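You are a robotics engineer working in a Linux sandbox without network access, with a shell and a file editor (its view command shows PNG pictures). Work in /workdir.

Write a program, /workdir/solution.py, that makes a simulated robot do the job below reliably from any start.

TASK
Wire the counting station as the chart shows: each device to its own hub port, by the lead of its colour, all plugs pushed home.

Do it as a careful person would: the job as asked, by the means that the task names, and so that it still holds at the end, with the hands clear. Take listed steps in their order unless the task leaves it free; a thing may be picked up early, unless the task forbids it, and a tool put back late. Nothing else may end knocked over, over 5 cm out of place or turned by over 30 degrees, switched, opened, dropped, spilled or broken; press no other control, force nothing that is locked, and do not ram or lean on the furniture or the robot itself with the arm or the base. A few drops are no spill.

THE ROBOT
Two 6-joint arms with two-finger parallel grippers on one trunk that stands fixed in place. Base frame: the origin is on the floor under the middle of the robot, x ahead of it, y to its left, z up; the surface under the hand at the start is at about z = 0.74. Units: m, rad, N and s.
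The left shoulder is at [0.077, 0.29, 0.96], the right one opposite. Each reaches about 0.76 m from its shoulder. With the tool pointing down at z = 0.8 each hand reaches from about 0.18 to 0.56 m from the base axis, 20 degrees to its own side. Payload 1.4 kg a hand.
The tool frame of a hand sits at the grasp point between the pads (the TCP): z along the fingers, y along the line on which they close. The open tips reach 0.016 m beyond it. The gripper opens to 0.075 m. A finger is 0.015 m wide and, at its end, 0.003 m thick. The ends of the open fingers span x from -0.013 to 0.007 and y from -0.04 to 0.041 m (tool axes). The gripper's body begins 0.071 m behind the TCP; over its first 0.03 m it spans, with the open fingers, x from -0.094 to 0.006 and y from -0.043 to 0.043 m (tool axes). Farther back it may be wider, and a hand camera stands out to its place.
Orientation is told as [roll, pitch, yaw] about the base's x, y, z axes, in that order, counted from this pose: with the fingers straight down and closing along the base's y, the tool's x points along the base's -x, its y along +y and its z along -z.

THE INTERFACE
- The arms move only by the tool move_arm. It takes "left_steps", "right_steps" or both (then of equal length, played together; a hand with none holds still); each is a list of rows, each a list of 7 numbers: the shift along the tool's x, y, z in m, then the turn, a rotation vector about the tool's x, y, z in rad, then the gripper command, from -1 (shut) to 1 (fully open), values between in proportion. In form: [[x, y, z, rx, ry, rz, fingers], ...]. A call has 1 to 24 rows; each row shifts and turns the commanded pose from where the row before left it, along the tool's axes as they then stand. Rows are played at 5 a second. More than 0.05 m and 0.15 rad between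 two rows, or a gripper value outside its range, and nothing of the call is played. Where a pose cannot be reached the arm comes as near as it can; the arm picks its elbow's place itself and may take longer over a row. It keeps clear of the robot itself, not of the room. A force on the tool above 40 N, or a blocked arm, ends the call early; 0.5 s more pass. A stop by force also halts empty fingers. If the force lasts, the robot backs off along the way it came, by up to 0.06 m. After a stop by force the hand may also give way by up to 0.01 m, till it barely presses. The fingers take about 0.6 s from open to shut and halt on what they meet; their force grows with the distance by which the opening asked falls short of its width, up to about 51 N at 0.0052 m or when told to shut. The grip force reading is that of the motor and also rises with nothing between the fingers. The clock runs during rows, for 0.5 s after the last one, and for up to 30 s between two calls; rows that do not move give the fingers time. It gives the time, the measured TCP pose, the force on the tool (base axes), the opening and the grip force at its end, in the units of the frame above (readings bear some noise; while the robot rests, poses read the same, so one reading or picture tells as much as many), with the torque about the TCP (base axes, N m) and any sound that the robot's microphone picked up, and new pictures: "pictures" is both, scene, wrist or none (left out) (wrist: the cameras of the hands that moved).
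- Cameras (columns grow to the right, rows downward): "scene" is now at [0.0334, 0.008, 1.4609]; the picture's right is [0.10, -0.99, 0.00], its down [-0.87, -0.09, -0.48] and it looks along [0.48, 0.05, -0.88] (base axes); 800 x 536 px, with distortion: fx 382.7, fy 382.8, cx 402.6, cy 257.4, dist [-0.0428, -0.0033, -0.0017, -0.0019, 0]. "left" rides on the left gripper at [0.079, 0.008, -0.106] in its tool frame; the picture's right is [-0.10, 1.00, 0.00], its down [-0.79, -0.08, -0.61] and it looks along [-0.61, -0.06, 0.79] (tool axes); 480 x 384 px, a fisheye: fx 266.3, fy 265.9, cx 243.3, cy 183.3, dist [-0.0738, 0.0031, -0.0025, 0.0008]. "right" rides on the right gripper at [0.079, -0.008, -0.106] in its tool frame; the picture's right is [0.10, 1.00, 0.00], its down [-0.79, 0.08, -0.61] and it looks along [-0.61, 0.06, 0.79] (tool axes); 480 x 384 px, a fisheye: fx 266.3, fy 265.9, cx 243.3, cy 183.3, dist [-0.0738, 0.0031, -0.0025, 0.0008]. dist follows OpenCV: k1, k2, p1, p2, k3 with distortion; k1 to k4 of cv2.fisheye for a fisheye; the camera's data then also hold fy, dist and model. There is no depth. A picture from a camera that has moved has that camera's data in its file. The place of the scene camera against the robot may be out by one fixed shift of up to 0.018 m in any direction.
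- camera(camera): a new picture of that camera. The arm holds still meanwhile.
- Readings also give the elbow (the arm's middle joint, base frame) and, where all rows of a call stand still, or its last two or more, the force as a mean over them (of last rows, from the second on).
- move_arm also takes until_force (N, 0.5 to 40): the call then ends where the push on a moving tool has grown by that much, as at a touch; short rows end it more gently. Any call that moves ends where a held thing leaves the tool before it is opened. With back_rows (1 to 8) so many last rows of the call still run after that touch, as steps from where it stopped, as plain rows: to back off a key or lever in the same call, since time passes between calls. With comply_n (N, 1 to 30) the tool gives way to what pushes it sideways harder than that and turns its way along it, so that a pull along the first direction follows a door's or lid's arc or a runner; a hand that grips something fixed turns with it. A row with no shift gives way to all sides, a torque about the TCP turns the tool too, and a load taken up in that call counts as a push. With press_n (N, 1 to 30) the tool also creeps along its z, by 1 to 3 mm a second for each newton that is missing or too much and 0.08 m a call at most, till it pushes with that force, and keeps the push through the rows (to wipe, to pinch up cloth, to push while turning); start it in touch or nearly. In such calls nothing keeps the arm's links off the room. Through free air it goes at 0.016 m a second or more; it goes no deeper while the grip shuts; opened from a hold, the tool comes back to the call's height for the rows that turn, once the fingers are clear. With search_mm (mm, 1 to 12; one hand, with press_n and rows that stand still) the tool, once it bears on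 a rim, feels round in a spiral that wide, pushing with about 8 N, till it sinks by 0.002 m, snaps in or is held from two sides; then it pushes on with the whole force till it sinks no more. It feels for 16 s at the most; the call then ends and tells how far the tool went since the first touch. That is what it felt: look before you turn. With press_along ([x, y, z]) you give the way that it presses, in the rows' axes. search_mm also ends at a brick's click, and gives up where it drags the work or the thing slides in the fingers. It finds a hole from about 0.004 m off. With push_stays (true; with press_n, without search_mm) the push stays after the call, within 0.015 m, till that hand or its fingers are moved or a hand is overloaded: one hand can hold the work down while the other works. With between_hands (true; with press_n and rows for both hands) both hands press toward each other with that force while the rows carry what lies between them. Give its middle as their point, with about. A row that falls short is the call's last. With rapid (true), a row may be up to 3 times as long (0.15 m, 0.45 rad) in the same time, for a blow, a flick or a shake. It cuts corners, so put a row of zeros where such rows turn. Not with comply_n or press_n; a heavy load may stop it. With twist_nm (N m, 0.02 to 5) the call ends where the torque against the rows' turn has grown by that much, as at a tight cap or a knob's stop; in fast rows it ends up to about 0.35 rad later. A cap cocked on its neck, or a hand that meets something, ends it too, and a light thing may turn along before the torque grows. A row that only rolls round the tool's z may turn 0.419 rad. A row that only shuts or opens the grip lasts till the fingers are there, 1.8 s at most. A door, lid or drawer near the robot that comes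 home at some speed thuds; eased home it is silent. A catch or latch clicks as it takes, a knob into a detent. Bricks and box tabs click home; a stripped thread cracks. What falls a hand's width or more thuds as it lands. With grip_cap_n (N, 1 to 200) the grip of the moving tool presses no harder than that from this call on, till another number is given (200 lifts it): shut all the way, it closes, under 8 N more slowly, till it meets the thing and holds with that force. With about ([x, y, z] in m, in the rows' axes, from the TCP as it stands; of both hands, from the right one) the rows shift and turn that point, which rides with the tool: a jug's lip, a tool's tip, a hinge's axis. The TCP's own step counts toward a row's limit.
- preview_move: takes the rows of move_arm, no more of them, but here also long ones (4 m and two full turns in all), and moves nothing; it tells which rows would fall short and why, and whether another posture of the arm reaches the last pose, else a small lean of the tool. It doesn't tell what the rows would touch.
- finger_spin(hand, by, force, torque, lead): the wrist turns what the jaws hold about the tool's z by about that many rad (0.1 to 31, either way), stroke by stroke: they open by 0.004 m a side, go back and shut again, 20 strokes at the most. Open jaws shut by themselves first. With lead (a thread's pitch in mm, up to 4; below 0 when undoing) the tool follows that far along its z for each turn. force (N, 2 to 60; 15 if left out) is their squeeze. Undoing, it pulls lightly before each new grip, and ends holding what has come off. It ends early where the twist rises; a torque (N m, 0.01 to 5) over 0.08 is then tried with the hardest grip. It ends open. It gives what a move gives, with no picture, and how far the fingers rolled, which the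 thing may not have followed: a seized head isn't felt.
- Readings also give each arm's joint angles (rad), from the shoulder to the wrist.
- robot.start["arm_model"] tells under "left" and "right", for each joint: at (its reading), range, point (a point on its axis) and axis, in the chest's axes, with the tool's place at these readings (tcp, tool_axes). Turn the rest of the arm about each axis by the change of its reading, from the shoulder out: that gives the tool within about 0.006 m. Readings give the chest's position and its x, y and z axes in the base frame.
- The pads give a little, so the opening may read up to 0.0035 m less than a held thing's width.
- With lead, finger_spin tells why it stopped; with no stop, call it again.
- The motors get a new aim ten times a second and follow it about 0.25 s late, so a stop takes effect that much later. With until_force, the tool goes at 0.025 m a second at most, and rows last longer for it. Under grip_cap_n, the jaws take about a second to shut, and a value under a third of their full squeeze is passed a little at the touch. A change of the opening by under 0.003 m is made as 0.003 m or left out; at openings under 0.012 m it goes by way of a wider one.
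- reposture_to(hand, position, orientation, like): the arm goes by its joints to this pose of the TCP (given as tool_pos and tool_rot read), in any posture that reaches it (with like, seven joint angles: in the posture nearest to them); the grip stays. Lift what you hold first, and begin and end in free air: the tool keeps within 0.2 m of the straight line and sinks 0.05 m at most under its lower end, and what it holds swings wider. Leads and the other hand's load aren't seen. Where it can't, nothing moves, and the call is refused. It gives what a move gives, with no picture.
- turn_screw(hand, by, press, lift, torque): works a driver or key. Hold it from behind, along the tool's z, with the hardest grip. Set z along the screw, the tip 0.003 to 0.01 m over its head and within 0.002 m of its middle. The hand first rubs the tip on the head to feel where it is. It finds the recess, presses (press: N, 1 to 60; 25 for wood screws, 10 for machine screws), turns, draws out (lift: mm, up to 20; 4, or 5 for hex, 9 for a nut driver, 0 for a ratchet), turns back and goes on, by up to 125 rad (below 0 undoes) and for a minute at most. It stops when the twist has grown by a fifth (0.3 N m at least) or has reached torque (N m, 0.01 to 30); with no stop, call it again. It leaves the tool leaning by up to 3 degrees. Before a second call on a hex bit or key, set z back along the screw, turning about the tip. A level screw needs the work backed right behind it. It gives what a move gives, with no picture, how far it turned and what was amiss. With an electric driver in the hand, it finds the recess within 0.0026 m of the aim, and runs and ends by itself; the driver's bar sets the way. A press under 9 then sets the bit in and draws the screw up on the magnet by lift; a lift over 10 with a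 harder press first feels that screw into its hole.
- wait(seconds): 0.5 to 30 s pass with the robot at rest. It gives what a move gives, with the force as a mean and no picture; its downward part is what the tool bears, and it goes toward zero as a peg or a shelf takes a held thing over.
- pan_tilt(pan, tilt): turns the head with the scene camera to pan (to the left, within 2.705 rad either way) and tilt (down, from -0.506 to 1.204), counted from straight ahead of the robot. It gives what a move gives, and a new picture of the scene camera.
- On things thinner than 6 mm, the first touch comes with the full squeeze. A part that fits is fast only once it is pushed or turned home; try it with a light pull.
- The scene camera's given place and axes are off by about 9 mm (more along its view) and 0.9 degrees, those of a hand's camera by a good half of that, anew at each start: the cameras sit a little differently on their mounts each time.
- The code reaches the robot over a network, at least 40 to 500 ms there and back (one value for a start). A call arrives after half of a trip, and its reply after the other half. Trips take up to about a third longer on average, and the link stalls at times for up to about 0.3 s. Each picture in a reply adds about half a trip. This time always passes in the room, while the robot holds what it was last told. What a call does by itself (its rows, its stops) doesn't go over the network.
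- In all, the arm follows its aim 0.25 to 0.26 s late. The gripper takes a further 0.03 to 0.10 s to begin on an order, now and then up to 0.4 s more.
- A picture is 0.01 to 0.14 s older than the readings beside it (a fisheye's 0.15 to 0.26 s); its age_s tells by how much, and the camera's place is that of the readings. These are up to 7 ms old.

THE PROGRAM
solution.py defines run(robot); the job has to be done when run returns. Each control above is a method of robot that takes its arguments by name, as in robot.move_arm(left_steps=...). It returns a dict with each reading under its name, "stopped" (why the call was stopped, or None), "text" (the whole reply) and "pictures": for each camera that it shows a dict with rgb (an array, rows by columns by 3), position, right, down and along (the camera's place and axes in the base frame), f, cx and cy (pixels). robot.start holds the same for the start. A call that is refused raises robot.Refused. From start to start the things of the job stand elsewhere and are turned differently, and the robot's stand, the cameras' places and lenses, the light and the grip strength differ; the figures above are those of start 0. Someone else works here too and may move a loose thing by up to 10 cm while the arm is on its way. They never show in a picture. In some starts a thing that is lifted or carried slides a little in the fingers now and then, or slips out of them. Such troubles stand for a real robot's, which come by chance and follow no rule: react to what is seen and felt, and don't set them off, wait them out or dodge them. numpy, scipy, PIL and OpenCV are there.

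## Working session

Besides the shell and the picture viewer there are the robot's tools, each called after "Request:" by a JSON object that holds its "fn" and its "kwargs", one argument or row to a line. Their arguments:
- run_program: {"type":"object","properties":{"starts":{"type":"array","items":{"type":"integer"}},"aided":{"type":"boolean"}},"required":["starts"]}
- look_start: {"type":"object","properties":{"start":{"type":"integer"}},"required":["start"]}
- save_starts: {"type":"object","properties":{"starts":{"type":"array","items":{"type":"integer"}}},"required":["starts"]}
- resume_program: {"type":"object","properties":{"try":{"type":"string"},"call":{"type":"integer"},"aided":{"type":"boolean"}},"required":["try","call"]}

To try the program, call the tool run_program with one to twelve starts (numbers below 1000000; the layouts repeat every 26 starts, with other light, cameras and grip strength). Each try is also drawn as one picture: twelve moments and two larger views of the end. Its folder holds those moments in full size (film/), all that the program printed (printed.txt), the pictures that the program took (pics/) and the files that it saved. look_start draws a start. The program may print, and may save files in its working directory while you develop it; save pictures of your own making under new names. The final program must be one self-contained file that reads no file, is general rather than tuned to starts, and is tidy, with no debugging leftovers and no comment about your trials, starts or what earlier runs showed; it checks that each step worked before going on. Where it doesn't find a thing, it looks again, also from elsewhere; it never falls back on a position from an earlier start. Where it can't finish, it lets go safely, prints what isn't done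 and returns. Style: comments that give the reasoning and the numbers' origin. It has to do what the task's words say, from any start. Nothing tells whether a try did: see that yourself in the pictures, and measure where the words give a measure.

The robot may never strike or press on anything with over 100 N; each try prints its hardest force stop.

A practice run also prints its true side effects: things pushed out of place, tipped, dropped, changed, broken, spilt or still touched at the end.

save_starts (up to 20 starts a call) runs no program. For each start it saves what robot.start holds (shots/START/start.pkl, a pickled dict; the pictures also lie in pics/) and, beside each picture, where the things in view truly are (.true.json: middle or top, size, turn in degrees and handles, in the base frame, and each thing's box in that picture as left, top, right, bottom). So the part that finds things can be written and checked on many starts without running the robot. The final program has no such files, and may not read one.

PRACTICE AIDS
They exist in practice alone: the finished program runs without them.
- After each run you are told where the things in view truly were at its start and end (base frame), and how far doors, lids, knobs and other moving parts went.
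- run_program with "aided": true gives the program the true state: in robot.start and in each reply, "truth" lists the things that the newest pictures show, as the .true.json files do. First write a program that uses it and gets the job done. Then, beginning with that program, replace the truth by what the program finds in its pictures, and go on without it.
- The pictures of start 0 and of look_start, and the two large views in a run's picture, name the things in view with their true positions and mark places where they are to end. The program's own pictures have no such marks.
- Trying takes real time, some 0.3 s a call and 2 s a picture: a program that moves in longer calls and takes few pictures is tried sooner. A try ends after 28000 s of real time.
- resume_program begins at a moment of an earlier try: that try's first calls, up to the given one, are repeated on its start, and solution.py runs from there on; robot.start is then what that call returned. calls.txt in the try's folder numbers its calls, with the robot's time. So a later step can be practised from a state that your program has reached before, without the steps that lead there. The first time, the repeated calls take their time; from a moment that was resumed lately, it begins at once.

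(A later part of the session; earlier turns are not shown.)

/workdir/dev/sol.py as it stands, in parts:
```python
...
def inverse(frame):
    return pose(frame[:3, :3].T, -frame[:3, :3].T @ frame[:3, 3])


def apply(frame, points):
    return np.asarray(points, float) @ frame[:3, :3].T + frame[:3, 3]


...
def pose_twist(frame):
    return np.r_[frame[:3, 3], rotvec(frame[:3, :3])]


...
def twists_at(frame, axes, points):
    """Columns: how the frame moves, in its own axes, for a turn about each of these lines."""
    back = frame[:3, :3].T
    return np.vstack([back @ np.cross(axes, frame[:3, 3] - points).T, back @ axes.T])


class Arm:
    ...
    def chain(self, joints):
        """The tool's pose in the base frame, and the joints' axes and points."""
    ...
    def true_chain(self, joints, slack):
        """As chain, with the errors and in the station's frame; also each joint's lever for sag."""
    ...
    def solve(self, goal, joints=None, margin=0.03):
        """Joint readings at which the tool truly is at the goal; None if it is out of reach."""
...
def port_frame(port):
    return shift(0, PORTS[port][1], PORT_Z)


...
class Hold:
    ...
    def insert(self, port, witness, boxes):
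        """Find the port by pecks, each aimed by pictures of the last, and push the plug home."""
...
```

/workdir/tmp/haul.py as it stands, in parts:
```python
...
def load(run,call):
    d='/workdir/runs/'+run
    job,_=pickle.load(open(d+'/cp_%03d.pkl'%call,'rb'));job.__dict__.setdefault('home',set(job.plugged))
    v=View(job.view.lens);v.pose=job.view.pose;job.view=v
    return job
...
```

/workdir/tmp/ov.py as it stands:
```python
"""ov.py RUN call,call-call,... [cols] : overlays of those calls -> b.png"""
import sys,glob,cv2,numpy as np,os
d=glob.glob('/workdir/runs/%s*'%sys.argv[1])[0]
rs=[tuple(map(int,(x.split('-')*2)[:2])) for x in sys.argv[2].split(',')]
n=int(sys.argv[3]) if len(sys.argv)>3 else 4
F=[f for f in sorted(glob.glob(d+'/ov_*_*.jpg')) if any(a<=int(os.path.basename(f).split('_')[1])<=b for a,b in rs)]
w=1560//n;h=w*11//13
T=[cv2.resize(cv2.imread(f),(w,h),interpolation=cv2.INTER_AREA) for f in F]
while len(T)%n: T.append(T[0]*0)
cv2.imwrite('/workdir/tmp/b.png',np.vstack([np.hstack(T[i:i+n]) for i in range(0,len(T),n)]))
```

```bash
cd /workdir; cat > tmp/t6.py <<'EOF'
import sys;sys.path.insert(0,'/workdir/tmp')
from haul import *
run,cp,a,b,side=sys.argv[1],*map(int,sys.argv[2:5]),sys.argv[5]
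job=load(run,cp);arm=job.arms[side=='right']
R=pickle.load(open('/workdir/runs/%s/rec.pkl'%run,'rb'))
for i,r in enumerate(R):
    if a<=r['call']<=b and r['side']==side and 'plug' in R[i+1]:
        w=R[i+1];col,kind,F=w['plug'];P=port_frame(w['port'])
        held=inverse(w['holder'])@F;tp=apply(held,[SHAPES[kind].tip,0,0])
        f=lambda T:(apply(inverse(P)@T,tp)*1000).round(1)
        true,_,_,_,told=arm.true_chain(r['joints'],0)
        model=true@inverse(told)@r['read']
        cmd=true@inverse(told)@r['command']
        # joints of command
        q=r['joints'].copy()
        for _ in range(20):
            T,ax,pt=arm.chain(q);m=pose_twist(inverse(T)@told@inverse(r['read'])@r['command']);q=q+np.linalg.solve(twists_at(T,ax,pt),m)
        print(r['call'],'true',f(r['tool']),'model',f(model),'local',(f(r['tool'])-f(model)).round(1),'cmd',f(cmd),'lagq',((r['joints']-q)*1000).round(0),'q',(r['joints']*1000).round(0))
EOF
python3 tmp/t6.py 035_start34 429 440 470 left; python3 tmp/t6.py 035_start34 333 343 371 right
```

```text
441 true [-6.6 -2.9  1.5] model [-6.5 -1.9  1.2] local [-0.1 -1.   0.3] cmd [-4.4 -1.5 -0.1] lagq [ 5. -7.  8. -1.  7.  4.] q [ 684.  702. 1784.   49. 2009.  550.]
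443 true [ 0.1  2.2 -1.7] model [ 1.7  4.4 -0.9] local [-1.6 -2.2 -0.8] cmd [40.5  1.  29.6] lagq [ 23.   5.  27. 118. -44.   3.] q [ 661.  717. 1761.   56. 2000.  532.]
445 true [ 0.4  3.3 -2.1] model [ 2.1  5.4 -1.2] local [-1.7 -2.1 -0.9] cmd [41.9  1.  32.6] lagq [ 21.   6.  38. 107. -49.   1.] q [ 661.  716. 1773.   38. 2005.  532.]
447 true [ 0.2  2.3 -2.4] model [ 2.1  4.4 -1.5] local [-1.9 -2.1 -0.9] cmd [42.2 -1.  32.9] lagq [ 18.   8.  36. 110. -55.   1.] q [ 660.  721. 1749.   73. 1993.  541.]
449 true [ 0.7  2.3 -3. ] model [ 1.7  3.6 -1.9] local [-1.  -1.3 -1.1] cmd [20.7 -0.4 16.8] lagq [  5.  11.  11.  59. -32.  -2.] q [ 663.  717. 1765.   52. 2000.  539.]
451 true [ 0.7 -1.9  3.8] model [ 2.4 -0.   4.5] local [-1.7 -1.9 -0.7] cmd [40.7 -3.2 35. ] lagq [ 21.   2.  32. 111. -50.   1.] q [ 672.  707. 1759.   58. 2011.  539.]
453 true [ 0.4  1.8 -3.8] model [ 2.3  3.8 -2.9] local [-1.9 -2.  -0.9] cmd [41.6 -1.6 32.5] lagq [ 18.  10.  37. 106. -53.  -1.] q [ 667.  717. 1777.   26. 2012.  538.]
455 true [ 0.6 -0.9  3.9] model [2.1 1.3 4.6] local [-1.5 -2.2 -0.7] cmd [40.4 -2.1 36.1] lagq [ 21.   2.  35. 110. -50.   0.] q [ 675.  702. 1789.   12. 2025.  534.]
457 true [ 0.4  1.8 -2.5] model [ 2.2  3.8 -1.7] local [-1.8 -2.  -0.8] cmd [41.9 -2.  32.4] lagq [ 20.   6.  40. 104. -47.  -3.] q [ 667.  717. 1768.   42. 2012.  534.]
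459 true [ 0.4  2.1 -2.9] model [ 1.2  3.6 -2.2] local [-0.8 -1.5 -0.7] cmd [20.4 -1.3 16.4] lagq [  4.   7.  19.  51. -32.  -7.] q [ 668.  714. 1787.   16. 2012.  536.]
461 true [ 0.6 -2.1  4.2] model [2.2 0.  4.9] local [-1.6 -2.1 -0.7] cmd [39.9 -3.5 34.9] lagq [ 20.  -1.  36. 105. -51.  -1.] q [ 674.  703. 1777.   30. 2016.  534.]
463 true [ 0.4  1.1 -2.2] model [ 2.4  3.4 -1.4] local [-2.  -2.3 -0.8] cmd [41.9 -2.1 31.8] lagq [ 19.   3.  41. 104. -52.  -3.] q [ 665.  717. 1765.   45. 2007.  538.]
465 true [2.6 0.3 0.2] model [4.3 2.5 1.2] local [-1.7 -2.2 -1. ] cmd [41.4 -2.1 33. ] lagq [ 18.   3.  40.  96. -50.  -2.] q [ 668.  710. 1780.   14. 2019.  536.]
467 true [ 4.8  0.2 -0.5] model [5.4 1.8 0. ] local [-0.6 -1.6 -0.5] cmd [22.2 -1.6 16.9] lagq [  3.   8.  12.  51. -33.  -6.] q [ 670.  712. 1787.   -5. 2023.  531.]
343 true [-15.6   0.3   2.8] model [-16.7   0.9   3.1] local [ 1.1 -0.6 -0.3] cmd [-18.5   0.8  -0.1] lagq [-5. -6. -6.  9. -8. -1.] q [ 710.  710. 1765.   80. 1979.  630.]
345 true [-3.8  2.   1.9] model [-3.7  1.1  2.1] local [-0.1  0.9 -0.2] cmd [-2.9  0.5  0.2] lagq [ 3. -7.  6. -2.  3.  1.] q [ 695.  742. 1703.  112. 1972.  607.]
347 true [ 1.1 -2.4 -1.9] model [ 3.3 -4.  -0.9] local [-2.2  1.6 -1. ] cmd [41.3  1.4 30.2] lagq [ 22.   7.  26. 114. -47.   5.] q [ 681.  754. 1696.   99. 1976.  606.]
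349 true [ 1.3 -2.2 -2.2] model [ 2.7 -3.5 -1.6] local [-1.4  1.3 -0.6] cmd [21.8 -0.7 15. ] lagq [  9.   8.   6.  63. -31.  -1.] q [ 682.  752. 1707.   86. 1976.  607.]
351 true [ 1.5 -3.  -2.3] model [ 3.8 -4.5 -1.3] local [-2.3  1.5 -1. ] cmd [42.   2.4 32.2] lagq [ 21.  12.  23. 120. -48.   4.] q [ 681.  757. 1691.  106. 1979.  613.]
353 true [ 1.5 -2.8 -2.4] model [ 3.  -4.  -1.6] local [-1.5  1.2 -0.8] cmd [22.2  0.7 16. ] lagq [  9.  10.  10.  59. -23.  -2.] q [ 682.  757. 1691.  108. 1977.  609.]
355 true [1.1 1.4 3.9] model [ 3.3 -0.3  4.5] local [-2.2  1.7 -0.6] cmd [41.1  3.9 33.4] lagq [ 24.   4.  20. 122. -48.   2.] q [ 686.  750. 1677.  126. 1977.  613.]
357 true [0.6 1.6 3. ] model [1.8 0.4 3.4] local [-1.2  1.2 -0.4] cmd [21.1  2.1 16.4] lagq [  9.  -0.   3.  73. -37.   3.] q [ 689.  744. 1702.   93. 1979.  611.]
359 true [ 1.3 -1.  -3.6] model [ 3.5 -2.5 -2.1] local [-2.2  1.5 -1.5] cmd [41.5  3.1 32.3] lagq [ 22.  13.  23. 117. -51.   5.] q [ 688.  756. 1714.   65. 1993.  607.]
361 true [ 1.7 -1.1 -3.3] model [ 3.  -2.3 -2.4] local [-1.3  1.2 -0.9] cmd [21.9  1.6 16.5] lagq [ 11.  14.   9.  56. -24.  -1.] q [ 689.  757. 1712.   72. 1990.  609.]
363 true [1.3 2.3 3.9] model [3.4 0.9 5.2] local [-2.1  1.4 -1.3] cmd [40.5  3.8 34.4] lagq [ 24.   5.  21. 115. -51.   3.] q [ 689.  749. 1689.  106. 1983.  613.]
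365 true [0.9 2.3 3.4] model [2.  1.  3.9] local [-1.1  1.3 -0.5] cmd [21.4  2.1 17.7] lagq [ 12.   2.   7.  63. -30.   1.] q [ 689.  749. 1689.  106. 1981.  614.]
367 true [ 3.4 -0.1 -0.2] model [ 5.3 -1.7  0.8] local [-1.9  1.6 -1. ] cmd [41.5  2.2 31.2] lagq [ 23.   8.  21. 111. -47.   3.] q [ 684.  756. 1696.   84. 1986.  609.]
369 true [ 5.   0.2 -0.3] model [ 6.5 -1.2  0.3] local [-1.5  1.4 -0.6] cmd [23.6  0.3 15.9] lagq [ 10.  10.   1.  60. -29.  -1.] q [ 686.  756. 1703.   65. 1990.  602.]
```

```bash
cd /workdir; python3 tmp/ov.py 035_start35 329-342,354,376,388,410-425 5; awk '$1>=407 && $1<=436' runs/035_start35/log.txt | grep -E "tip|took|push|!" | cut -c1-170 | sed 's/  */ /g'
```

```text
 412 846 took left pitch -0.7 green barrel( -34, 315, -6) s0 f0.00 m0.92 w 9.6 held [-8.8 0. 24.8] [180. -44.9 180. ] end in plug [-15.9 0. -3.5]
 417 854 tip barrel [-14. 0.5 2.2] rpy [ 0. -0.7 0.1] m0.73 end [-19.6 -3.9] p-44.4 F [1. 0. 1.] marks 99
 419 857 tip barrel [-4.5 -2.1 0.9] rpy [-0.1 0.2 -0.2] m0.53 end [-19.4 -3.9] p-44.8 F [-0. 0. -0.] marks 92
 421 862 tip barrel [ 1.2 0.3 -0.7] rpy [-0.2 0.4 -0.1] m0.47 end [-19.4 -3.9] p-45.0 F [-8. 0. 3.] marks 87
 421 862 push barrel 12
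 423 865 tip barrel [ 2.9 0.2 -0.7] rpy [-0. 0. -0.1] m0.35 end [-19.4 -3.9] p-45.0 F [ 0. -1. -2.] marks 85
 423 865 push barrel 19
 425 871 tip barrel [ 5.4 0.3 -0.9] rpy [-0.6 0.2 -0.2] m0.53 end [-19.5 -3.8] p-45.4 F [ 0. -2. -3.] marks 85
 425 871 push barrel 25
 426 877 ! move_arm None snap []
```

```bash
cd /workdir; ls; ls dev tmp | head -100; wc -l dev/*.py; cat dev/build.sh; cat tmp/stub.py; cat tmp/res.sh; cat tmp/ed.py
```

```text
dev
dev_v1
dev_v2
dev_v3
dev_v3b
dev_v4b
pics
runs
shots
solution.py
start0
tmp
dev:
__pycache__
build.sh
harness.py
lib0.py
p1_base.py
p2_arm.py
p3_plug.py
p4_hold.py
p5_job.py
sol.py

tmp:
a.png
b.png
ba.py
blobs.py
boxes.py
brief.py
clear.py
crop.py
crops.py
det.py
det2.py
dims.py
dims2.py
e1.py
e2.py
e3.py
e4.py
ed.py
edge.py
edge2.py
edge3.py
exp_insert.py
gfit.py
haul.py
keep.png
kfit.py
kp.py
lag.py
lag2.py
lag3.py
lag4.py
lag5.py
lay.py
lay2.py
layouts.py
m.png
ortho.py
ov.py
ov_000.jpg
ov_001.jpg
ov_002.jpg
ov_003.jpg
ov_004.jpg
ov_005.jpg
ov_006.jpg
ov_007.jpg
p3_with_trace.py
p5_with_haul.py
p5_with_hook.py
plan.py
plan2.py
plan3.py
prev.py
reach.py
reach2.py
rec.py
res.sh
sat.py
seat.py
sheet.py
sl.py
stub.py
t1.py
t2.py
t3.py
t4.py
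t5.py
t6.py
tint.py
top_000.jpg
tops.py
views.py
x.png
   122 dev/harness.py
    74 dev/lib0.py
   312 dev/p1_base.py
   371 dev/p2_arm.py
   290 dev/p3_plug.py
   283 dev/p4_hold.py
   475 dev/p5_job.py
  1731 dev/sol.py
  3658 total
#!/bin/bash
cd /workdir/dev; cat p[0-9]_*.py > sol.py
import sys; sys.path.insert(0,'/workdir/dev')
import harness
def run(robot):
    harness.whole(robot)
#!/bin/bash
# res.sh RUN CALL "code"
cat > /workdir/solution.py <<EOF
import sys; sys.path.insert(0,'/workdir/dev')
from harness import *
def run(robot):
    try:
        job=start(robot,'/workdir/runs/$1/cp_$(printf %03d $2).pkl');L={l.colour:l for l in job.leads}
        $3
    finally: finish()
EOF
def sub(f,a,b,n=1):
    f='/workdir/dev/'+f;s=open(f).read(); assert s.count(a)==n,(f,a,s.count(a)); open(f,'w').write(s.replace(a,b))
def between(f,a,b,new):
    f='/workdir/dev/'+f;s=open(f).read(); i=s.index(a); j=s.index(b,i+1) if b else len(s); open(f,'w').write(s[:i]+new+s[j:])
A,P,H,J,B='p2_arm.py','p3_plug.py','p4_hold.py','p5_job.py','p1_base.py'
```

```bash
cd /workdir; cat dev/p1_base.py
```

```text
from itertools import permutations, product

import cv2
import numpy as np
from scipy.ndimage import map_coordinates
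from scipy.spatial import cKDTree
from scipy.spatial.transform import Rotation

# ---------------------------------------------------------------------------
# The station. Its frame lies on the table under the middle of the hub's front:
# x runs into the devices, y to the left, z up. The devices are bolted down with
# their fronts in one plane. Sizes are measured from rectified hand pictures.
# ---------------------------------------------------------------------------
TABLE_Z = 0.74
LABEL_SIZE = (0.0397, 0.0408)   # each port sits in a label of its lead's colour
LABEL_DEPTH = 0.0005    # a label's thickness; from above, its upper edge is seen at the back
LABEL_Z = 0.040         # height of a label's middle
PORT_Z = 0.034          # height of a port's middle
PORTS = [               # name, y, the plug that it takes
    ("feeder", 0.3172, "barrel"), ("scale", 0.1806, "jack"),
    ("hub", 0.066, "flat"), ("hub", 0.022, "flat"),
    ("hub", -0.022, "flat"), ("hub", -0.066, "flat"),
    ("scanner", -0.1651, "square"), ("printer", -0.2904, "slim")]
DEVICES = np.array([    # boxes as x from, x to, y from, y to, z from, z to, and the radius of their upright edges
    (0, 0.10, 0.270, 0.364, 0, 0.066, 0), (-0.004, 0.106, 0.262, 0.372, 0.07, 0.118, 0.055),    # feeder and its bowl
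    (0, 0.11, 0.125, 0.236, 0, 0.075, 0), (0, 0.07, -0.090, 0.090, 0, 0.066, 0),                # scale, hub
    (0, 0.07, -0.204, -0.126, 0, 0.066, 0), (0.012, 0.068, -0.190, -0.140, 0, 0.142, 0),        # scanner and its head
    (0, 0.11, -0.341, -0.240, 0, 0.066, 0), (0.030, 0.11, -0.340, -0.240, 0, 0.105, 0)])        # printer and its roll
COLOURS = {             # hue from, hue to, least saturation (about half of a plug's own; the table has under 0.1)
    "red": (-28, 20, 0.36), "yellow": (33, 72, 0.40), "green": (88, 168, 0.27), "blue": (192, 255, 0.33)}


class Trouble(Exception):
    """A step did not work; the caller may try it afresh."""


# ---------------------------------------------------------------------------
# Poses: 4 x 4 matrices. A twist is a shift followed by a rotation vector.
# ---------------------------------------------------------------------------
def turn(vector):
    return cv2.Rodrigues(np.asarray(vector, float))[0]


def rotvec(matrix):
    return Rotation.from_matrix(matrix).as_rotvec()


def pose(rotation=np.eye(3), place=(0, 0, 0)):
    out = np.eye(4)
    out[:3, :3], out[:3, 3] = rotation, place
    return out


def shift(x, y, z):
    return pose(place=(x, y, z))


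def inverse(frame):
    return pose(frame[:3, :3].T, -frame[:3, :3].T @ frame[:3, 3])


def apply(frame, points):
    return np.asarray(points, float) @ frame[:3, :3].T + frame[:3, 3]


def twist_pose(twist):
    return pose(turn(twist[3:]), twist[:3])


def pose_twist(frame):
    return np.r_[frame[:3, 3], rotvec(frame[:3, :3])]


def euler(roll, pitch, yaw):
    return turn([0, 0, yaw]) @ turn([0, pitch, 0]) @ turn([roll, 0, 0])


def hand_axes(roll, pitch, yaw):
    return euler(roll, pitch, yaw) @ np.diag([-1.0, 1.0, -1.0])


def hand_angles(frame):
    return Rotation.from_matrix(frame[:3, :3] @ np.diag([-1.0, 1.0, -1.0])).as_euler("xyz")


def raised(frame, height):
    """The pose moved straight up to that height, unless it is higher already."""
    return shift(0, 0, max(0, height - frame[2, 3])) @ frame


def heading(frame):
    return np.arctan2(frame[1, 0], frame[0, 0])


def tilt(frame):
    """How far a frame's x points down."""
    return -np.arcsin(np.clip(frame[2, 0], -1, 1))


def wrap(angle):
    return (angle + np.pi) % (2 * np.pi) - np.pi


def unit(vectors):
    return vectors / (np.linalg.norm(vectors, axis=-1, keepdims=True) + 1e-12)


# ---------------------------------------------------------------------------
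# Pictures
# ---------------------------------------------------------------------------
def sample(image, pixels):
    """Bilinear values of a one-channel image; 0 outside of it."""
    return map_coordinates(image, [pixels[..., 1], pixels[..., 0]], order=1)


class View:
    """One picture with its lens, its colour masks and its camera's pose."""

    def __init__(self, picture):
        self.lens = picture
        axes = np.array([picture["right"], picture["down"], picture["along"]]).T
        self.told = pose(Rotation.from_matrix(axes).as_matrix(), picture["position"])
        self.pose = self.told
        rgb = picture["rgb"].astype(np.float32)
        # Most of what is in view is grey, which gives the camera's colour cast.
        top, low = rgb.max(2), rgb.min(2)
        grey = rgb[(top > 60) & (top < 240) & (top - low < 0.3 * top)]
        if len(grey):
            rgb /= np.median(grey / grey.mean(1, keepdims=True), axis=0)
        self.rgb = rgb
        smooth = cv2.GaussianBlur(rgb, (0, 0), 0.6)
        hue, saturation, self.value = cv2.split(cv2.cvtColor(smooth / 255, cv2.COLOR_RGB2HSV))
        saturation *= saturation * self.value > 0.075       # the grain of dark things is no colour
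        self.tints = {colour: saturation / least * ((hue - a) % 360 < b - a)
                      for colour, (a, b, least) in COLOURS.items()}
        self.masks = {colour: (tint > 1).astype(np.float32) for colour, tint in self.tints.items()}

    def pixels(self, points):
        """Where points given in the camera's own frame appear."""
        lens, (x, y, z) = self.lens, np.moveaxis(np.asarray(points, float), -1, 0)
        d = lens["dist"]
        if lens["model"] == "fisheye":
            radius = np.hypot(x, y) + 1e-12
            angle = np.arctan2(radius, z)
            scale = angle * np.polyval([d[3], d[2], d[1], d[0], 1], np.minimum(angle, 1.6) ** 2) / radius
            u, v = x * scale, y * scale
        else:
            x, y = x / z, y / z
            r2 = np.minimum(x * x + y * y, 2.5)
            scale = np.polyval([d[4], d[1], d[0], 1], r2)
            u = x * scale + 2 * d[2] * x * y + d[3] * (r2 + 2 * x * x)
            v = y * scale + d[2] * (r2 + 2 * y * y) + 2 * d[3] * x * y
        return np.stack([lens["f"] * u + lens["cx"], lens["fy"] * v + lens["cy"]], -1)

    def project(self, points):
        return self.pixels(apply(inverse(self.pose), points))

    def rays(self, pixels):
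        lens = self.lens
        matrix = np.array([[lens["f"], 0, lens["cx"]], [0, lens["fy"], lens["cy"]], [0, 0, 1]])
        undo = cv2.fisheye.undistortPoints if lens["model"] == "fisheye" else cv2.undistortPoints
        flat = undo(np.asarray(pixels, float).reshape(-1, 1, 2), matrix, np.array(lens["dist"], float))
        return np.c_[flat[:, 0], np.ones(len(flat))] @ self.pose[:3, :3].T

    def on_level(self, pixels, height):
        """The points at that height which these pixels show."""
        rays = self.rays(pixels)
        return self.pose[:3, 3] + rays * (height - self.pose[2, 3]) / rays[:, 2:]

    def sees(self, pixels, margin=3):
        rows, columns = self.value.shape
        return np.all((pixels > margin) & (pixels < [columns - 1 - margin, rows - 1 - margin]), axis=-1)

    def edges(self, colour, pixels, normals, reach):
        """How far along each normal the colour ends, to a part of a pixel; NaN for no edge."""
        # Sheen pales a plug and its glow tints the table, so a fall of the tint is sought, not a level.
        steps = np.arange(-reach - 2, reach + 2.01, 0.5)
        tint = np.minimum(sample(self.tints[colour], pixels[:, None] + steps[:, None] * normals[:, None]), 1.6)
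        fall = tint[:, :-4] - tint[:, 4:]
        worth = np.where((tint[:, 4:] < 1) & (fall > 0.4), fall, 0) / (1 + (steps[2:-2] / (reach + 1)) ** 2)
        coarse = steps[2:-2][worth.argmax(1)]
        # The edge lies where the colour is half way from the inner to the outer one.
        fine = coarse[:, None] + np.arange(-2.25, 2.3, 0.25)
        line = pixels[:, None] + fine[..., None] * normals[:, None]
        colours = np.stack([sample(self.rgb[..., c], line) for c in range(3)], -1)
        contrast = colours[:, 0] - colours[:, -1]
        power = (contrast ** 2).sum(1)
        share = ((colours - colours[:, -1:]) * contrast[:, None]).sum(2) / (power[:, None] + 1e-6)
        found = fine[:, 0] + 0.25 * (np.clip(share, 0, 1).sum(1) - 0.5)
        good = (worth.max(1) > 0) & (power > 20 ** 2) & self.sees(line[:, 0]) & self.sees(line[:, -1])
        return np.where(good, found, np.nan)


def slopes(function, steps):
    """Numerical Jacobian of a function of a vector at zero, and its value there."""
    value = function(np.zeros(len(steps)))
    return np.stack([(function(row) - value) / h for row, h in zip(np.diag(steps), steps)], -1), value


TWIST_STEPS = np.array([1e-5] * 3 + [1e-4] * 3)


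# ---------------------------------------------------------------------------
# The labels, as marks that tell where a camera truly is
# ---------------------------------------------------------------------------
class Station:
    def __init__(self, frame, colours):
        self.frame = frame          # in the robot's base frame, as the head camera has it
        self.colours = colours      # of the labels, in the order of PORTS
        along = np.linspace(-0.4, 0.4, 13)
        rim = [(t, s / 2, 0, s) for s in (1, -1) for t in along] + [(s / 2, t, s, 0) for s in (1, -1) for t in along]
        rim = np.array(rim)
        self.rims = [np.c_[(rim[:, 1] + 0.5) * LABEL_DEPTH, [y, LABEL_Z] + rim[:, :2] * LABEL_SIZE]
                     for _, y, _ in PORTS]
        self.outward = np.c_[0 * rim[:, 0], rim[:, 2:]]

    def align(self, view):
        """Swing the camera until the labels fall on their colours; good to a few pixels."""
        masks = {colour: cv2.GaussianBlur(mask, (0, 0), 2) for colour, mask in view.masks.items()}
        rims = np.array(self.rims)[:, ::3]
        points = apply(inverse(view.pose), np.stack([rims - 0.006 * self.outward[::3],
                                                     rims + 0.006 * self.outward[::3]], 1))
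        best = np.zeros(3)
        for spacing, count in ((0.03, (6, 6, 2)), (0.01, (3, 3, 5))):
            grid = np.stack(np.meshgrid(*[np.arange(-n, n + 1) for n in count]), -1).reshape(-1, 3)
            swings = best + grid * spacing
            pixels = view.pixels(np.einsum("lspi,nij->lsnpj", points, Rotation.from_rotvec(swings).as_matrix()))
            score = sum(sample(masks[colour], at[0]).sum(1) - 0.5 * sample(masks[colour], at[1]).sum(1)
                        for colour, at in zip(self.colours, pixels))
            best = swings[score.argmax()]
        view.pose = view.pose @ pose(turn(best))

    def locate(self, view, doubt, hidden=None):
        """Fit view.pose to the labels' edges, given the covariance of its present value.

        Returns what the picture alone says about the pose (information matrix and
        gradient), and the number of edge points that agree.
        """
        expected, prior = view.pose, np.linalg.inv(doubt)
        spread = view.lens["f"] * np.sqrt(np.trace(doubt[:3, :3]) / 0.18 ** 2 + np.trace(doubt[3:, 3:]))
        if spread > 14:
            self.align(view)
        for reach in ((9, 6, 3, 2) if spread > 4 else (5, 3, 2)):
            points, targets, normals = [np.zeros((0, 3))], [np.zeros((0, 2))], [np.zeros((0, 2))]
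            for colour, rim in zip(self.colours, self.rims):
                pixels = view.project(rim)
                if np.ptp(pixels, axis=0).min() < 7 or not view.sees(pixels).any():
                    continue
                tangent = unit(view.project(rim + 1e-3 * np.cross(self.outward, [1, 0, 0])) - pixels)
                normal = tangent[:, ::-1] * [1, -1]
                normal *= np.sign(((pixels - pixels.mean(0)) * normal).sum(1))[:, None]
                found = view.edges(colour, pixels, normal, reach)
                good = np.isfinite(found)
                if hidden is not None:
                    good &= sample(hidden, pixels) < 0.5
                points.append(rim[good])
                targets.append((pixels + found[:, None] * normal)[good])
                normals.append(normal[good])
            points, targets, normals = map(np.concatenate, (points, targets, normals))
            if len(points) < 20:
                view.pose = expected
                return np.zeros((6, 6)), np.zeros(6), 0
            for _ in range(3):
                jacobian, miss = slopes(lambda twist: (
                    (view.pixels(apply(inverse(view.pose @ twist_pose(twist)), points)) - targets) * normals).sum(1),
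                    TWIST_STEPS)
                # Neighbouring edge points err together, so each counts as good to 0.6 px only.
                weight = 1 / (1 + (miss / (0.25 * reach)) ** 2) / 0.6 ** 2
                information, gradient = jacobian.T @ (weight[:, None] * jacobian), jacobian.T @ (weight * miss)
                step = -np.linalg.solve(information + prior,
                                        gradient + prior @ pose_twist(inverse(expected) @ view.pose))
                view.pose = view.pose @ twist_pose(step)
        return information, gradient + information @ step, int((np.abs(miss) < 0.8).sum())


def find_station(view):
    """The station in a head picture: the row of label-sized patches with the ports' spacing."""
    patches = []
    for colour, mask in view.masks.items():
        solid = cv2.morphologyEx(cv2.morphologyEx(mask, cv2.MORPH_CLOSE, np.ones((3, 3))),
                                 cv2.MORPH_OPEN, np.ones((4, 4)))
        for outline in cv2.findContours(solid.astype(np.uint8), cv2.RETR_EXTERNAL, cv2.CHAIN_APPROX_NONE)[0]:
            points = view.on_level(outline[:, 0], TABLE_Z + LABEL_Z)[:, :2]
            if 0.025 < np.ptp(points[:, 1]) < 0.06 and np.ptp(points[:, 0]) < 0.06:
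                patches.append((colour, (points.min(0) + points.max(0)) / 2))
    places = np.array([place for _, place in patches]).reshape(-1, 2)
    offsets = np.array([y for _, y, _ in PORTS])
    best = (np.inf, None, None)
    for place in places:
        for offset in offsets:
            for yaw in np.arange(-0.4, 0.41, 0.02):
                left = np.array([-np.sin(yaw), np.cos(yaw)])
                gaps = np.linalg.norm((place + np.outer(offsets - offset, left))[:, None] - places, axis=2)
                cost = np.minimum(gaps.min(1), 0.02).sum()
                if cost < best[0]:
                    best = (cost, pose(euler(0, 0, yaw), [*(place - offset * left), TABLE_Z]), gaps)
    _, frame, gaps = best
    if frame is None or (gaps.min(1) < 0.016).sum() < 6:
        return None
    # A label's colour is the one that fills most of it, even if a lead runs across.
    view.pose = inverse(frame) @ view.told
    spots = np.stack(np.meshgrid([0], *[np.linspace(-0.012, 0.012, 7)] * 2), -1).reshape(-1, 3)
    colours = [max(COLOURS, key=lambda c: sample(view.masks[c], view.project(spots + [0, y, LABEL_Z])).sum())
               for y in offsets]
    if not sorted(colours[2:6]) == sorted(colours[:2] + colours[6:]) == sorted(COLOURS):
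        return None
    station = Station(frame, colours)
    station.locate(view, HEAD_DOUBT)
    return station


HEAD_DOUBT = np.diag([0.01] * 3 + [0.012] * 3) ** 2    # the head camera's told pose: about 1 cm and 0.7 degrees
```

```bash
cd /workdir; cat dev/p2_arm.py
```

```text
# ---------------------------------------------------------------------------
# An arm. Its readings are degrees off, mostly by a fixed error in each joint, by
# sag and by play. Every hand picture that shows labels refines a model of these
# errors, so that poses can be given and read in the station's frame.
# ---------------------------------------------------------------------------
JOINTS = [0, 1, 3, 4, 5, 6]     # the readings list seven; the third is a dummy
OPEN_WIDTH = 0.075
LIGHT_GRIP, FIRM_GRIP = 14, 200     # N; fingers that close on the table could wedge the hand with their full force
PLAY = 0.0025                   # half the play in the base joint, rad
OFFSETS, SAG, LAG, MOUNT, STAND = slice(0, 6), slice(6, 12), 12, slice(13, 19), slice(19, 25)
USUAL_ERRORS = np.r_[np.zeros(6), 0, 0.009, 0.002, 0.03, 0.06, 0, PLAY, np.zeros(12)]
ERROR_SPREAD = np.r_[0.015, 0.015, 0.015, 0.05, 0.05, 0.07,         # joint zeros, rad
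                     1e-6, 0.01, 0.01, 0.06, 0.06, 0.06,            # sag, rad for each m of lever
                     0.001,                                         # play
                     [0.004] * 3, [0.006] * 3,                      # hand camera on its mount
                     0.015, 0.015, 0.003, 0.004, 0.003, 0.015]      # robot against the station
STIFFNESS = np.array([80, 80, 80, 10, 10, 10])      # N m for each rad that a joint trails its command
FRICTION_SPAN = np.array([0.012, 0.022, 0.022, 0.016, 0.008, 0.008])   # a joint may stay put while its command turns this far
JOINT_SCATTER = np.array([0.001, 0.0007, 0.001, 0.002, 0.002, 0.002])   # what the model leaves, rad
FINGERTIPS = np.array([[0.005, 0.039, 0.016], [0.005, -0.039, 0.016]])  # the open fingers' ends, as the camera sees them
FINGER_END = FINGERTIPS.mean(0)
SAFE_Z = 0.15                   # with the tool this high, the whole hand clears every device


def finger_outline(opening):
    """Corners of one finger in the tool's frame, from the hand's pictures and the robot's data."""
    return np.array([(0.005, 0.002, 0.016), (0.012, 0.006, -0.022), (0.008, 0.024, -0.058),
                     (-0.018, 0.003, -0.001), (-0.088, 0.012, -0.06)]) + [0, opening / 2, 0]


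def hand_shape(opening):
    """Spheres (x, y, z, radius) in the tool's frame that outline the hand."""
    tip, knee, heel, nose, brow = finger_outline(opening)
    front, back = (-0.094, 0.046, -0.071), (0.008, 0.05, -0.071)
    lines = [(tip, knee), (knee, heel), (tip, nose), (nose, brow), (nose, heel), (brow, heel),
             (front, back), (front, (-0.094, 0, -0.071)), (back, (0.008, 0.05, -0.1))]
    points = np.concatenate([np.linspace(a, b, 8) for a, b in lines])
    points = np.r_[points, points * [1, -1, 1]]
    return np.r_[np.c_[points, np.zeros(len(points))], [CAMERA_BALL, (-0.04, 0, -0.15, 0.05)]]


CAMERA_BALL = (0.079, 0, -0.106, 0.026)


def box_gaps(points, boxes):
    """Each point's distance from the nearest of these boxes."""
    x, y, z = (np.maximum(boxes[:, 2 * axis] - points[:, axis, None], points[:, axis, None] - boxes[:, 2 * axis + 1])
               for axis in range(3))
    radii = boxes[:, 6]
    across = np.hypot(np.maximum(x + radii, 0), np.maximum(y + radii, 0)) - radii
    return np.hypot(np.maximum(across, 0), np.maximum(z, 0)).min(1)


def twists_at(frame, axes, points):
    """Columns: how the frame moves, in its own axes, for a turn about each of these lines."""
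    back = frame[:3, :3].T
    return np.vstack([back @ np.cross(axes, frame[:3, 3] - points).T, back @ axes.T])


class Arm:
    def __init__(self, robot, side):
        self.robot, self.side = robot, side
        self.sign = 1 if side == "left" else -1
        model, start = robot.start["arm_model"][side], robot.start
        chest = pose(np.array(start["chest axes"], float).T, start["chest position"])
        self.home = np.array(model["at"])[JOINTS]
        self.limits = np.array(model["range"])[JOINTS]
        self.points = apply(chest, np.array(model["point"])[JOINTS])
        self.axes = unit(np.array(model["axis"])[JOINTS] @ chest[:3, :3].T)
        self.tool = chest @ pose(Rotation.from_matrix(np.array(model["tool_axes"]).T).as_matrix(), model["tcp"])
        self.errors = USUAL_ERRORS.copy()
        self.covariance = np.diag(ERROR_SPREAD ** 2)
        self.sightings, self.tip_sightings = [], ([], [])
        self.station = None
        self.base = shift(0, 0, -TABLE_Z)   # the base frame in the station's, once that is found
        self.local = np.eye(4)      # what the last picture showed beyond the model
        self.joints, self.slack = self.home, 0.0
        self.sounds = []
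        self.note(start)
        self.command = self.read
        self.opening, self.squeeze = self.width, LIGHT_GRIP

    # -- kinematics ---------------------------------------------------------
    def chain(self, joints):
        """The tool's pose in the base frame, and the joints' axes and points."""
        frame, axes, points = np.eye(4), [], []
        for axis, point, angle in zip(self.axes, self.points, joints - self.home):
            axes.append(frame[:3, :3] @ axis)
            points.append(apply(frame, point))
            rotation = turn(axis * angle)
            frame = frame @ pose(rotation, point - rotation @ point)
        return frame @ self.tool, np.array(axes), np.array(points)

    def true_chain(self, joints, slack):
        """As chain, with the errors and in the station's frame; also each joint's lever for sag."""
        tool, axes, points = self.chain(joints)
        down, hand = [0, 0, -1], apply(tool, [-0.035, 0, -0.11])
        levers = (axes * np.cross(hand - points, down)).sum(1)
        levers[:3] += (axes[:3] * np.cross(points[3] - points[:3], down)).sum(1)
        true = joints + self.errors[OFFSETS] + self.errors[SAG] * levers
        true[0] -= self.errors[LAG] * slack
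        stand = twist_pose(self.errors[STAND]) @ self.base
        true_tool, axes, points = self.chain(true)
        return stand @ true_tool, axes @ stand[:3, :3].T, apply(stand, points), levers, tool

    def solve(self, goal, joints=None, margin=0.03):
        """Joint readings at which the tool truly is at the goal; None if it is out of reach."""
        joints = self.joints if joints is None else joints
        goal = inverse(self.local) @ goal
        for _ in range(40):
            tool, axes, points, _, _ = self.true_chain(joints, self.slack)
            miss = pose_twist(inverse(tool) @ goal)
            if np.abs(miss).max() < 5e-5:
                return joints
            jacobian = twists_at(tool, axes, points)
            step = np.linalg.solve(jacobian.T @ jacobian + 1e-5 * np.eye(6), jacobian.T @ miss)
            moved = np.clip(joints + step * min(1, 0.5 / np.abs(step).max()),
                            self.limits[:, 0] + margin, self.limits[:, 1] - margin)
            if np.abs(moved - joints).max() < 1e-5:
                break
            joints = moved
        return None

    def reaches(self, *goals, margin=0.08):
        joints = self.home
        for goal in goals:
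            # A quick test first: the last joint turns the hand by 2.06 rad from the arm's bearing at most.
            x, y, _ = goal[:3, 3] - apply(self.base, self.points[0])
            if np.hypot(x, y) > 0.68 or abs(hand_angles(goal)[2] - np.arctan2(y, x)) > 2.25:
                return False
            joints = self.solve(goal, joints, margin)
            if joints is None:
                return False
        return True

    def clearance(self, tool, opening, boxes):
        """The hand's least distance from the boxes, the table (but for the fingers) and the robot's own stand."""
        shape = hand_shape(opening)
        points, radii = apply(tool, shape[:, :3]), shape[:, 3]
        # The stand's plate begins 0.16 m ahead of the base's origin and is 0.83 m high; the arm keeps off it.
        x, y, z = apply(inverse(self.base), points).T
        stand = np.maximum(np.maximum(x - 0.165, z - 0.835), np.abs(y) - 0.43) - radii
        table = (points[:, 2] - radii)[shape[:, 2] < -0.03]
        return min((box_gaps(points, boxes) - radii).min(), stand.min(), table.min() - 0.004)

    # -- readings -----------------------------------------------------------
    def note(self, reply):
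        side = self.side
        joints = np.array(reply[side + "_joint angles"])[JOINTS]
        self.slack = np.clip(self.slack + (joints[0] - self.joints[0]) / PLAY, -1, 1)
        self.joints = joints
        self.read = pose(hand_axes(*reply[side + "_tool_rot"]), reply[side + "_tool_pos"])
        self.width = reply[side + "_width"]
        if reply.get("heard"):
            self.sounds.append(str(reply["heard"]))

    @property
    def pose(self):
        true, _, _, _, told = self.true_chain(self.joints, self.slack)
        return self.local @ true @ inverse(told) @ self.read

    def camera_model(self, joints, slack, told_camera):
        """The camera's modelled pose, its Jacobian in the errors, and the scatter around it."""
        true, axes, points, levers, told = self.true_chain(joints, slack)
        camera = true @ inverse(told) @ told_camera @ twist_pose(self.errors[MOUNT])
        by_joint = twists_at(camera, axes, points)
        jacobian = np.c_[by_joint, by_joint * levers, -slack * by_joint[:, 0], np.eye(6),
                         np.vstack([camera[:3, :3].T, np.zeros((3, 3))]),
                         twists_at(camera, np.eye(3), np.zeros((3, 3)))]
        scatter = (by_joint * JOINT_SCATTER ** 2) @ by_joint.T + np.diag([2e-4] * 3 + [5e-4] * 3) ** 2
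        return camera, jacobian, scatter

    def look(self, reply=None, hidden=None):
        """A hand picture, located against the labels. The model learns from it."""
        if reply is None or self.side not in reply["pictures"]:
            reply = self.robot.camera(camera=self.side)
        view = View(reply["pictures"][self.side])
        state = (self.joints, self.slack, view.told)
        self.told_mount = inverse(self.read) @ view.told
        view.pose, jacobian, scatter = self.camera_model(*state)
        doubt = jacobian @ self.covariance @ jacobian.T + scatter
        information, gradient, view.marks = self.station.locate(view, doubt, hidden and hidden(view))
        if view.marks >= 25:
            keep = np.eye(6) - information @ np.linalg.inv(information + np.linalg.inv(scatter))
            self.sightings.append((state, view.pose, keep @ information, keep @ gradient))
            self.calibrate()
            self.local = view.pose @ inverse(self.camera_model(*state)[0])
        else:
            view.pose = self.local @ self.camera_model(*state)[0]
        return view

    def finger_mask(self, view):
        """The pixels of a picture, this hand's or the other's, that the fingers cover."""
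        canvas = np.zeros(view.value.shape, np.float32)
        for side in (1, -1):
            outline = finger_outline(self.width)
            inner = outline * [1, 0, 1] + [0, self.width / 2, 0]
            paint(canvas, view.project(apply(self.pose, np.r_[outline, inner] * [1, side, 1])))
        return canvas

    @property
    def mount(self):
        """The camera in the tool's frame."""
        return self.told_mount @ twist_pose(self.errors[MOUNT])

    def note_fingertips(self, view):
        """Find the open fingers' ends against the table: they tie the camera to the tool."""
        grid = np.stack(np.meshgrid(*[np.arange(-30, 30, 0.25)] * 2), -1)
        for tip, sightings in zip(FINGERTIPS, self.tip_sightings):
            expected, behind = view.pixels(apply(inverse(self.mount), [tip, tip - [0, 0, 0.01]]))
            if not -0.24 < view.on_level(expected, 0)[0, 0] < -0.03:
                continue
            ahead = unit(expected - behind)
            pixels = expected + grid[..., :1] * ahead + grid[..., 1:] * ahead[::-1] * [1, -1]
            value = sample(view.value, pixels)
            dark, bright = np.percentile(value, 2), np.median(value[:, -40:])
            _, parts = cv2.connectedComponents((value < 0.55 * dark + 0.45 * bright).astype(np.uint8))
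            finger = parts == np.bincount(parts[:, 0], minlength=2)[1:].argmax() + 1
            widths = finger.sum(0)
            end = int((widths > 4).sum())
            # A finger is a narrow wedge; anything else is dark background that merged with it.
            if bright > 1.7 * dark and 50 < end < 225 and 12 < widths[end - 16] < 44 > widths[end - 48] / 1.7:
                sightings.append(pixels[int(round(np.nonzero(finger[:, end - 16:end])[0].mean())), end])
        self.eye = view
        self.calibrate()

    def fingertip_pixels(self):
        """The ends' places in the picture, once two sightings of each agree."""
        places = []
        for sightings in map(np.array, self.tip_sightings):
            agreeing = [sightings[np.linalg.norm(sightings - one, axis=1) < 1.5] for one in sightings]
            if max(map(len, agreeing), default=0) < 2:
                return None
            places.append(max(agreeing, key=len).mean(0))
        return np.array(places)

    def calibrate(self):
        """Least squares of the arm's errors over all pictures so far."""
        tips = self.fingertip_pixels()
        for _ in range(3 if len(self.sightings) < 8 else 1):
            information = np.diag(ERROR_SPREAD ** -2.0)
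            gradient = information @ (self.errors - USUAL_ERRORS)
            for state, seen, weight, slope in self.sightings:
                camera, jacobian, _ = self.camera_model(*state)
                miss = pose_twist(inverse(seen) @ camera)
                trust = 1 / (1 + miss @ weight @ miss / 30)     # pictures in contact or amiss count less
                information += trust * jacobian.T @ weight @ jacobian
                gradient += trust * jacobian.T @ (weight @ miss + slope)
            if tips is not None:
                jacobian, miss = slopes(lambda twist: (self.eye.pixels(
                    apply(inverse(self.mount @ twist_pose(twist)), FINGERTIPS)) - tips).ravel() / 0.5, TWIST_STEPS)
                information[MOUNT, MOUNT] += jacobian.T @ jacobian
                gradient[MOUNT] += jacobian.T @ miss
            self.covariance = np.linalg.inv(information)
            self.errors = self.errors - self.covariance @ gradient

    # -- motion -------------------------------------------------------------
    def play(self, rows, picture=False, may_stop=False):
        """Send rows of (shift, turn) at the present opening, and follow the commanded pose."""
        grip = float(np.clip(2 * self.opening / OPEN_WIDTH - 1, -1, 1))
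        for first in range(0, len(rows), 24):
            part, last = rows[first:first + 24], first + 24 >= len(rows)
            reply = self.robot.move_arm(**{self.side + "_steps": [[*map(float, row), grip] for row in part]},
                                        pictures="wrist" if picture and last else "none", grip_cap_n=self.squeeze)
            self.note(reply)
            for row in part:
                self.command = self.command @ twist_pose(np.asarray(row, float))
            # After a stop the robot goes on from where it is.
            why = reply["stopped"] or ("out of reach" in reply["text"] and "out of reach")
            if why:
                self.command = self.read
                if not may_stop:
                    raise Trouble(f"the {self.side} arm stopped ({why})")
                break
        return reply

    def rows_to(self, commands, speeds):
        """Rows through these commanded poses, in m/s (one for all, or one each); a repeated pose is a pause."""
        rows, now = [], self.command
        for goal, speed in zip(commands, np.broadcast_to(speeds, len(commands))):
            travel, swing = goal[:3, 3] - now[:3, 3], rotvec(now[:3, :3].T @ goal[:3, :3])
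            count = int(max(np.linalg.norm(travel) / min(speed / 5, 0.048),
                            np.linalg.norm(swing) / min(speed * 0.9, 0.14)) + 1)
            for _ in range(count):
                rows.append(np.r_[now[:3, :3].T @ travel, swing] / count)
                now = now @ twist_pose(rows[-1])
        return rows

    def nudge(self, x, y, z, speed, picture=False):
        """Shift the hand along the station's axes, as far as it will go."""
        rows = self.rows_to([inverse(self.base) @ shift(x, y, z) @ self.base @ self.command], speed)
        return self.play(rows + [np.zeros(6)] * picture, picture, may_stop=True)

    def touch_down(self, level=0.0):
        """Lower the hand until a finger's end is at that level. Friction may swallow the first centimetre."""
        for _ in range(3):
            height = apply(self.pose, FINGER_END)[2] - abs(self.pose[2, 1]) * self.width / 2 - level
            if height < 0.0015 or self.read[2, 3] - self.command[2, 3] > 0.009:     # there, or held up by something
                break
            self.nudge(0, 0, -height - 0.002, 0.05)

    def joints_for(self, goal, near=None):
        for joints in (near, self.home):
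            joints = self.solve(goal, joints)
            if joints is not None:
                return joints
        raise Trouble(f"the {self.side} hand cannot reach {goal[:3, 3].round(3)}")

    def wind_up(self, joints, point, force):
        """How far the soft joints' commands must lead, for a point of the tool to push with this force."""
        tool, axes, points, _, _ = self.true_chain(joints, self.slack)
        return np.cross(axes, apply(tool, point) - points) @ force / STIFFNESS

    def move(self, *goals, speed=0.2, rest=0, picture=False):
        """Go through true poses; speed in m/s. The yaw never passes 180 degrees, which no wrist can."""
        commands, now, joints = [], self.pose, self.joints
        for goal in goals:
            a, b = (np.r_[frame[:3, 3], hand_angles(frame)] for frame in (now, goal))
            count = int(max(np.linalg.norm((b - a)[:3]) / min(speed / 5, 0.048),
                            np.linalg.norm((b - a)[3:]) / min(speed * 0.9, 0.14)) * 1.1 + 1)
            way = [joints]
            for point in np.linspace(a, b, count + 1)[1:]:
                way.append(self.solve(pose(hand_axes(*point[3:]), point[:3]), way[-1]))
                if way[-1] is None:     # the straight way leaves the reach; the way by the joints never does
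                    way = np.linspace(joints, self.joints_for(goal, joints), count + 1)
                    break
            commands += [self.chain(step)[0] for step in way[1:]]
            now, joints = goal, way[-1]
        return self.play(self.rows_to(commands, speed) + [np.zeros(6)] * (rest + picture), picture)

    def travel(self, goal, height=SAFE_Z, **options):
        """Straight up, across at that height, and straight down to the goal."""
        self.local = np.eye(4)
        return self.move(self.highest(self.pose, height), self.highest(goal, height), goal, **options)

    def highest(self, frame, height):
        """The pose raised as near to that height as the arm can."""
        for z in np.arange(height, frame[2, 3], -0.02):
            if self.reaches(raised(frame, z), margin=0.04):
                return raised(frame, z)
        return frame

    def grip(self, opening, rest=1, **options):
        self.opening = opening
        return self.play([np.zeros(6)] * rest, **options)

    def settle(self, goal, tolerance=0.0006, tries=5):
        """Friction leaves the tool millimetres off: add what is missing to the command."""
        for _ in range(tries):
            miss = pose_twist(inverse(self.pose) @ goal)
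            if np.linalg.norm(miss[:3]) < tolerance and np.linalg.norm(miss[3:]) < 0.02:
                return True
            self.play(self.rows_to([self.command @ twist_pose(0.8 * miss)], 0.05))
        return False

    def park(self):
        """Up and out to the side, clear of the head camera's view and of the other arm."""
        place, angles = [0.22, 0.47 * self.sign, TABLE_Z + 0.25], [0, -0.3, 0]
        aside = pose(hand_axes(*angles), place)
        if np.linalg.norm(self.read[:3, 3] - place) < 0.03:
            return
        self.local = np.eye(4)
        try:
            self.move(self.highest(self.pose, SAFE_Z), self.base @ aside, speed=0.24)
        except Trouble:     # too near to the robot's own body for the straight way: get clear of the table at least
            self.nudge(0, 0, max(0, SAFE_Z - self.pose[2, 3]), 0.1)
        # This makes the commanded pose exactly known again, whatever stops there were.
        self.note(self.robot.reposture_to(hand=self.side, position=place, orientation=angles))
        self.command = aside
```

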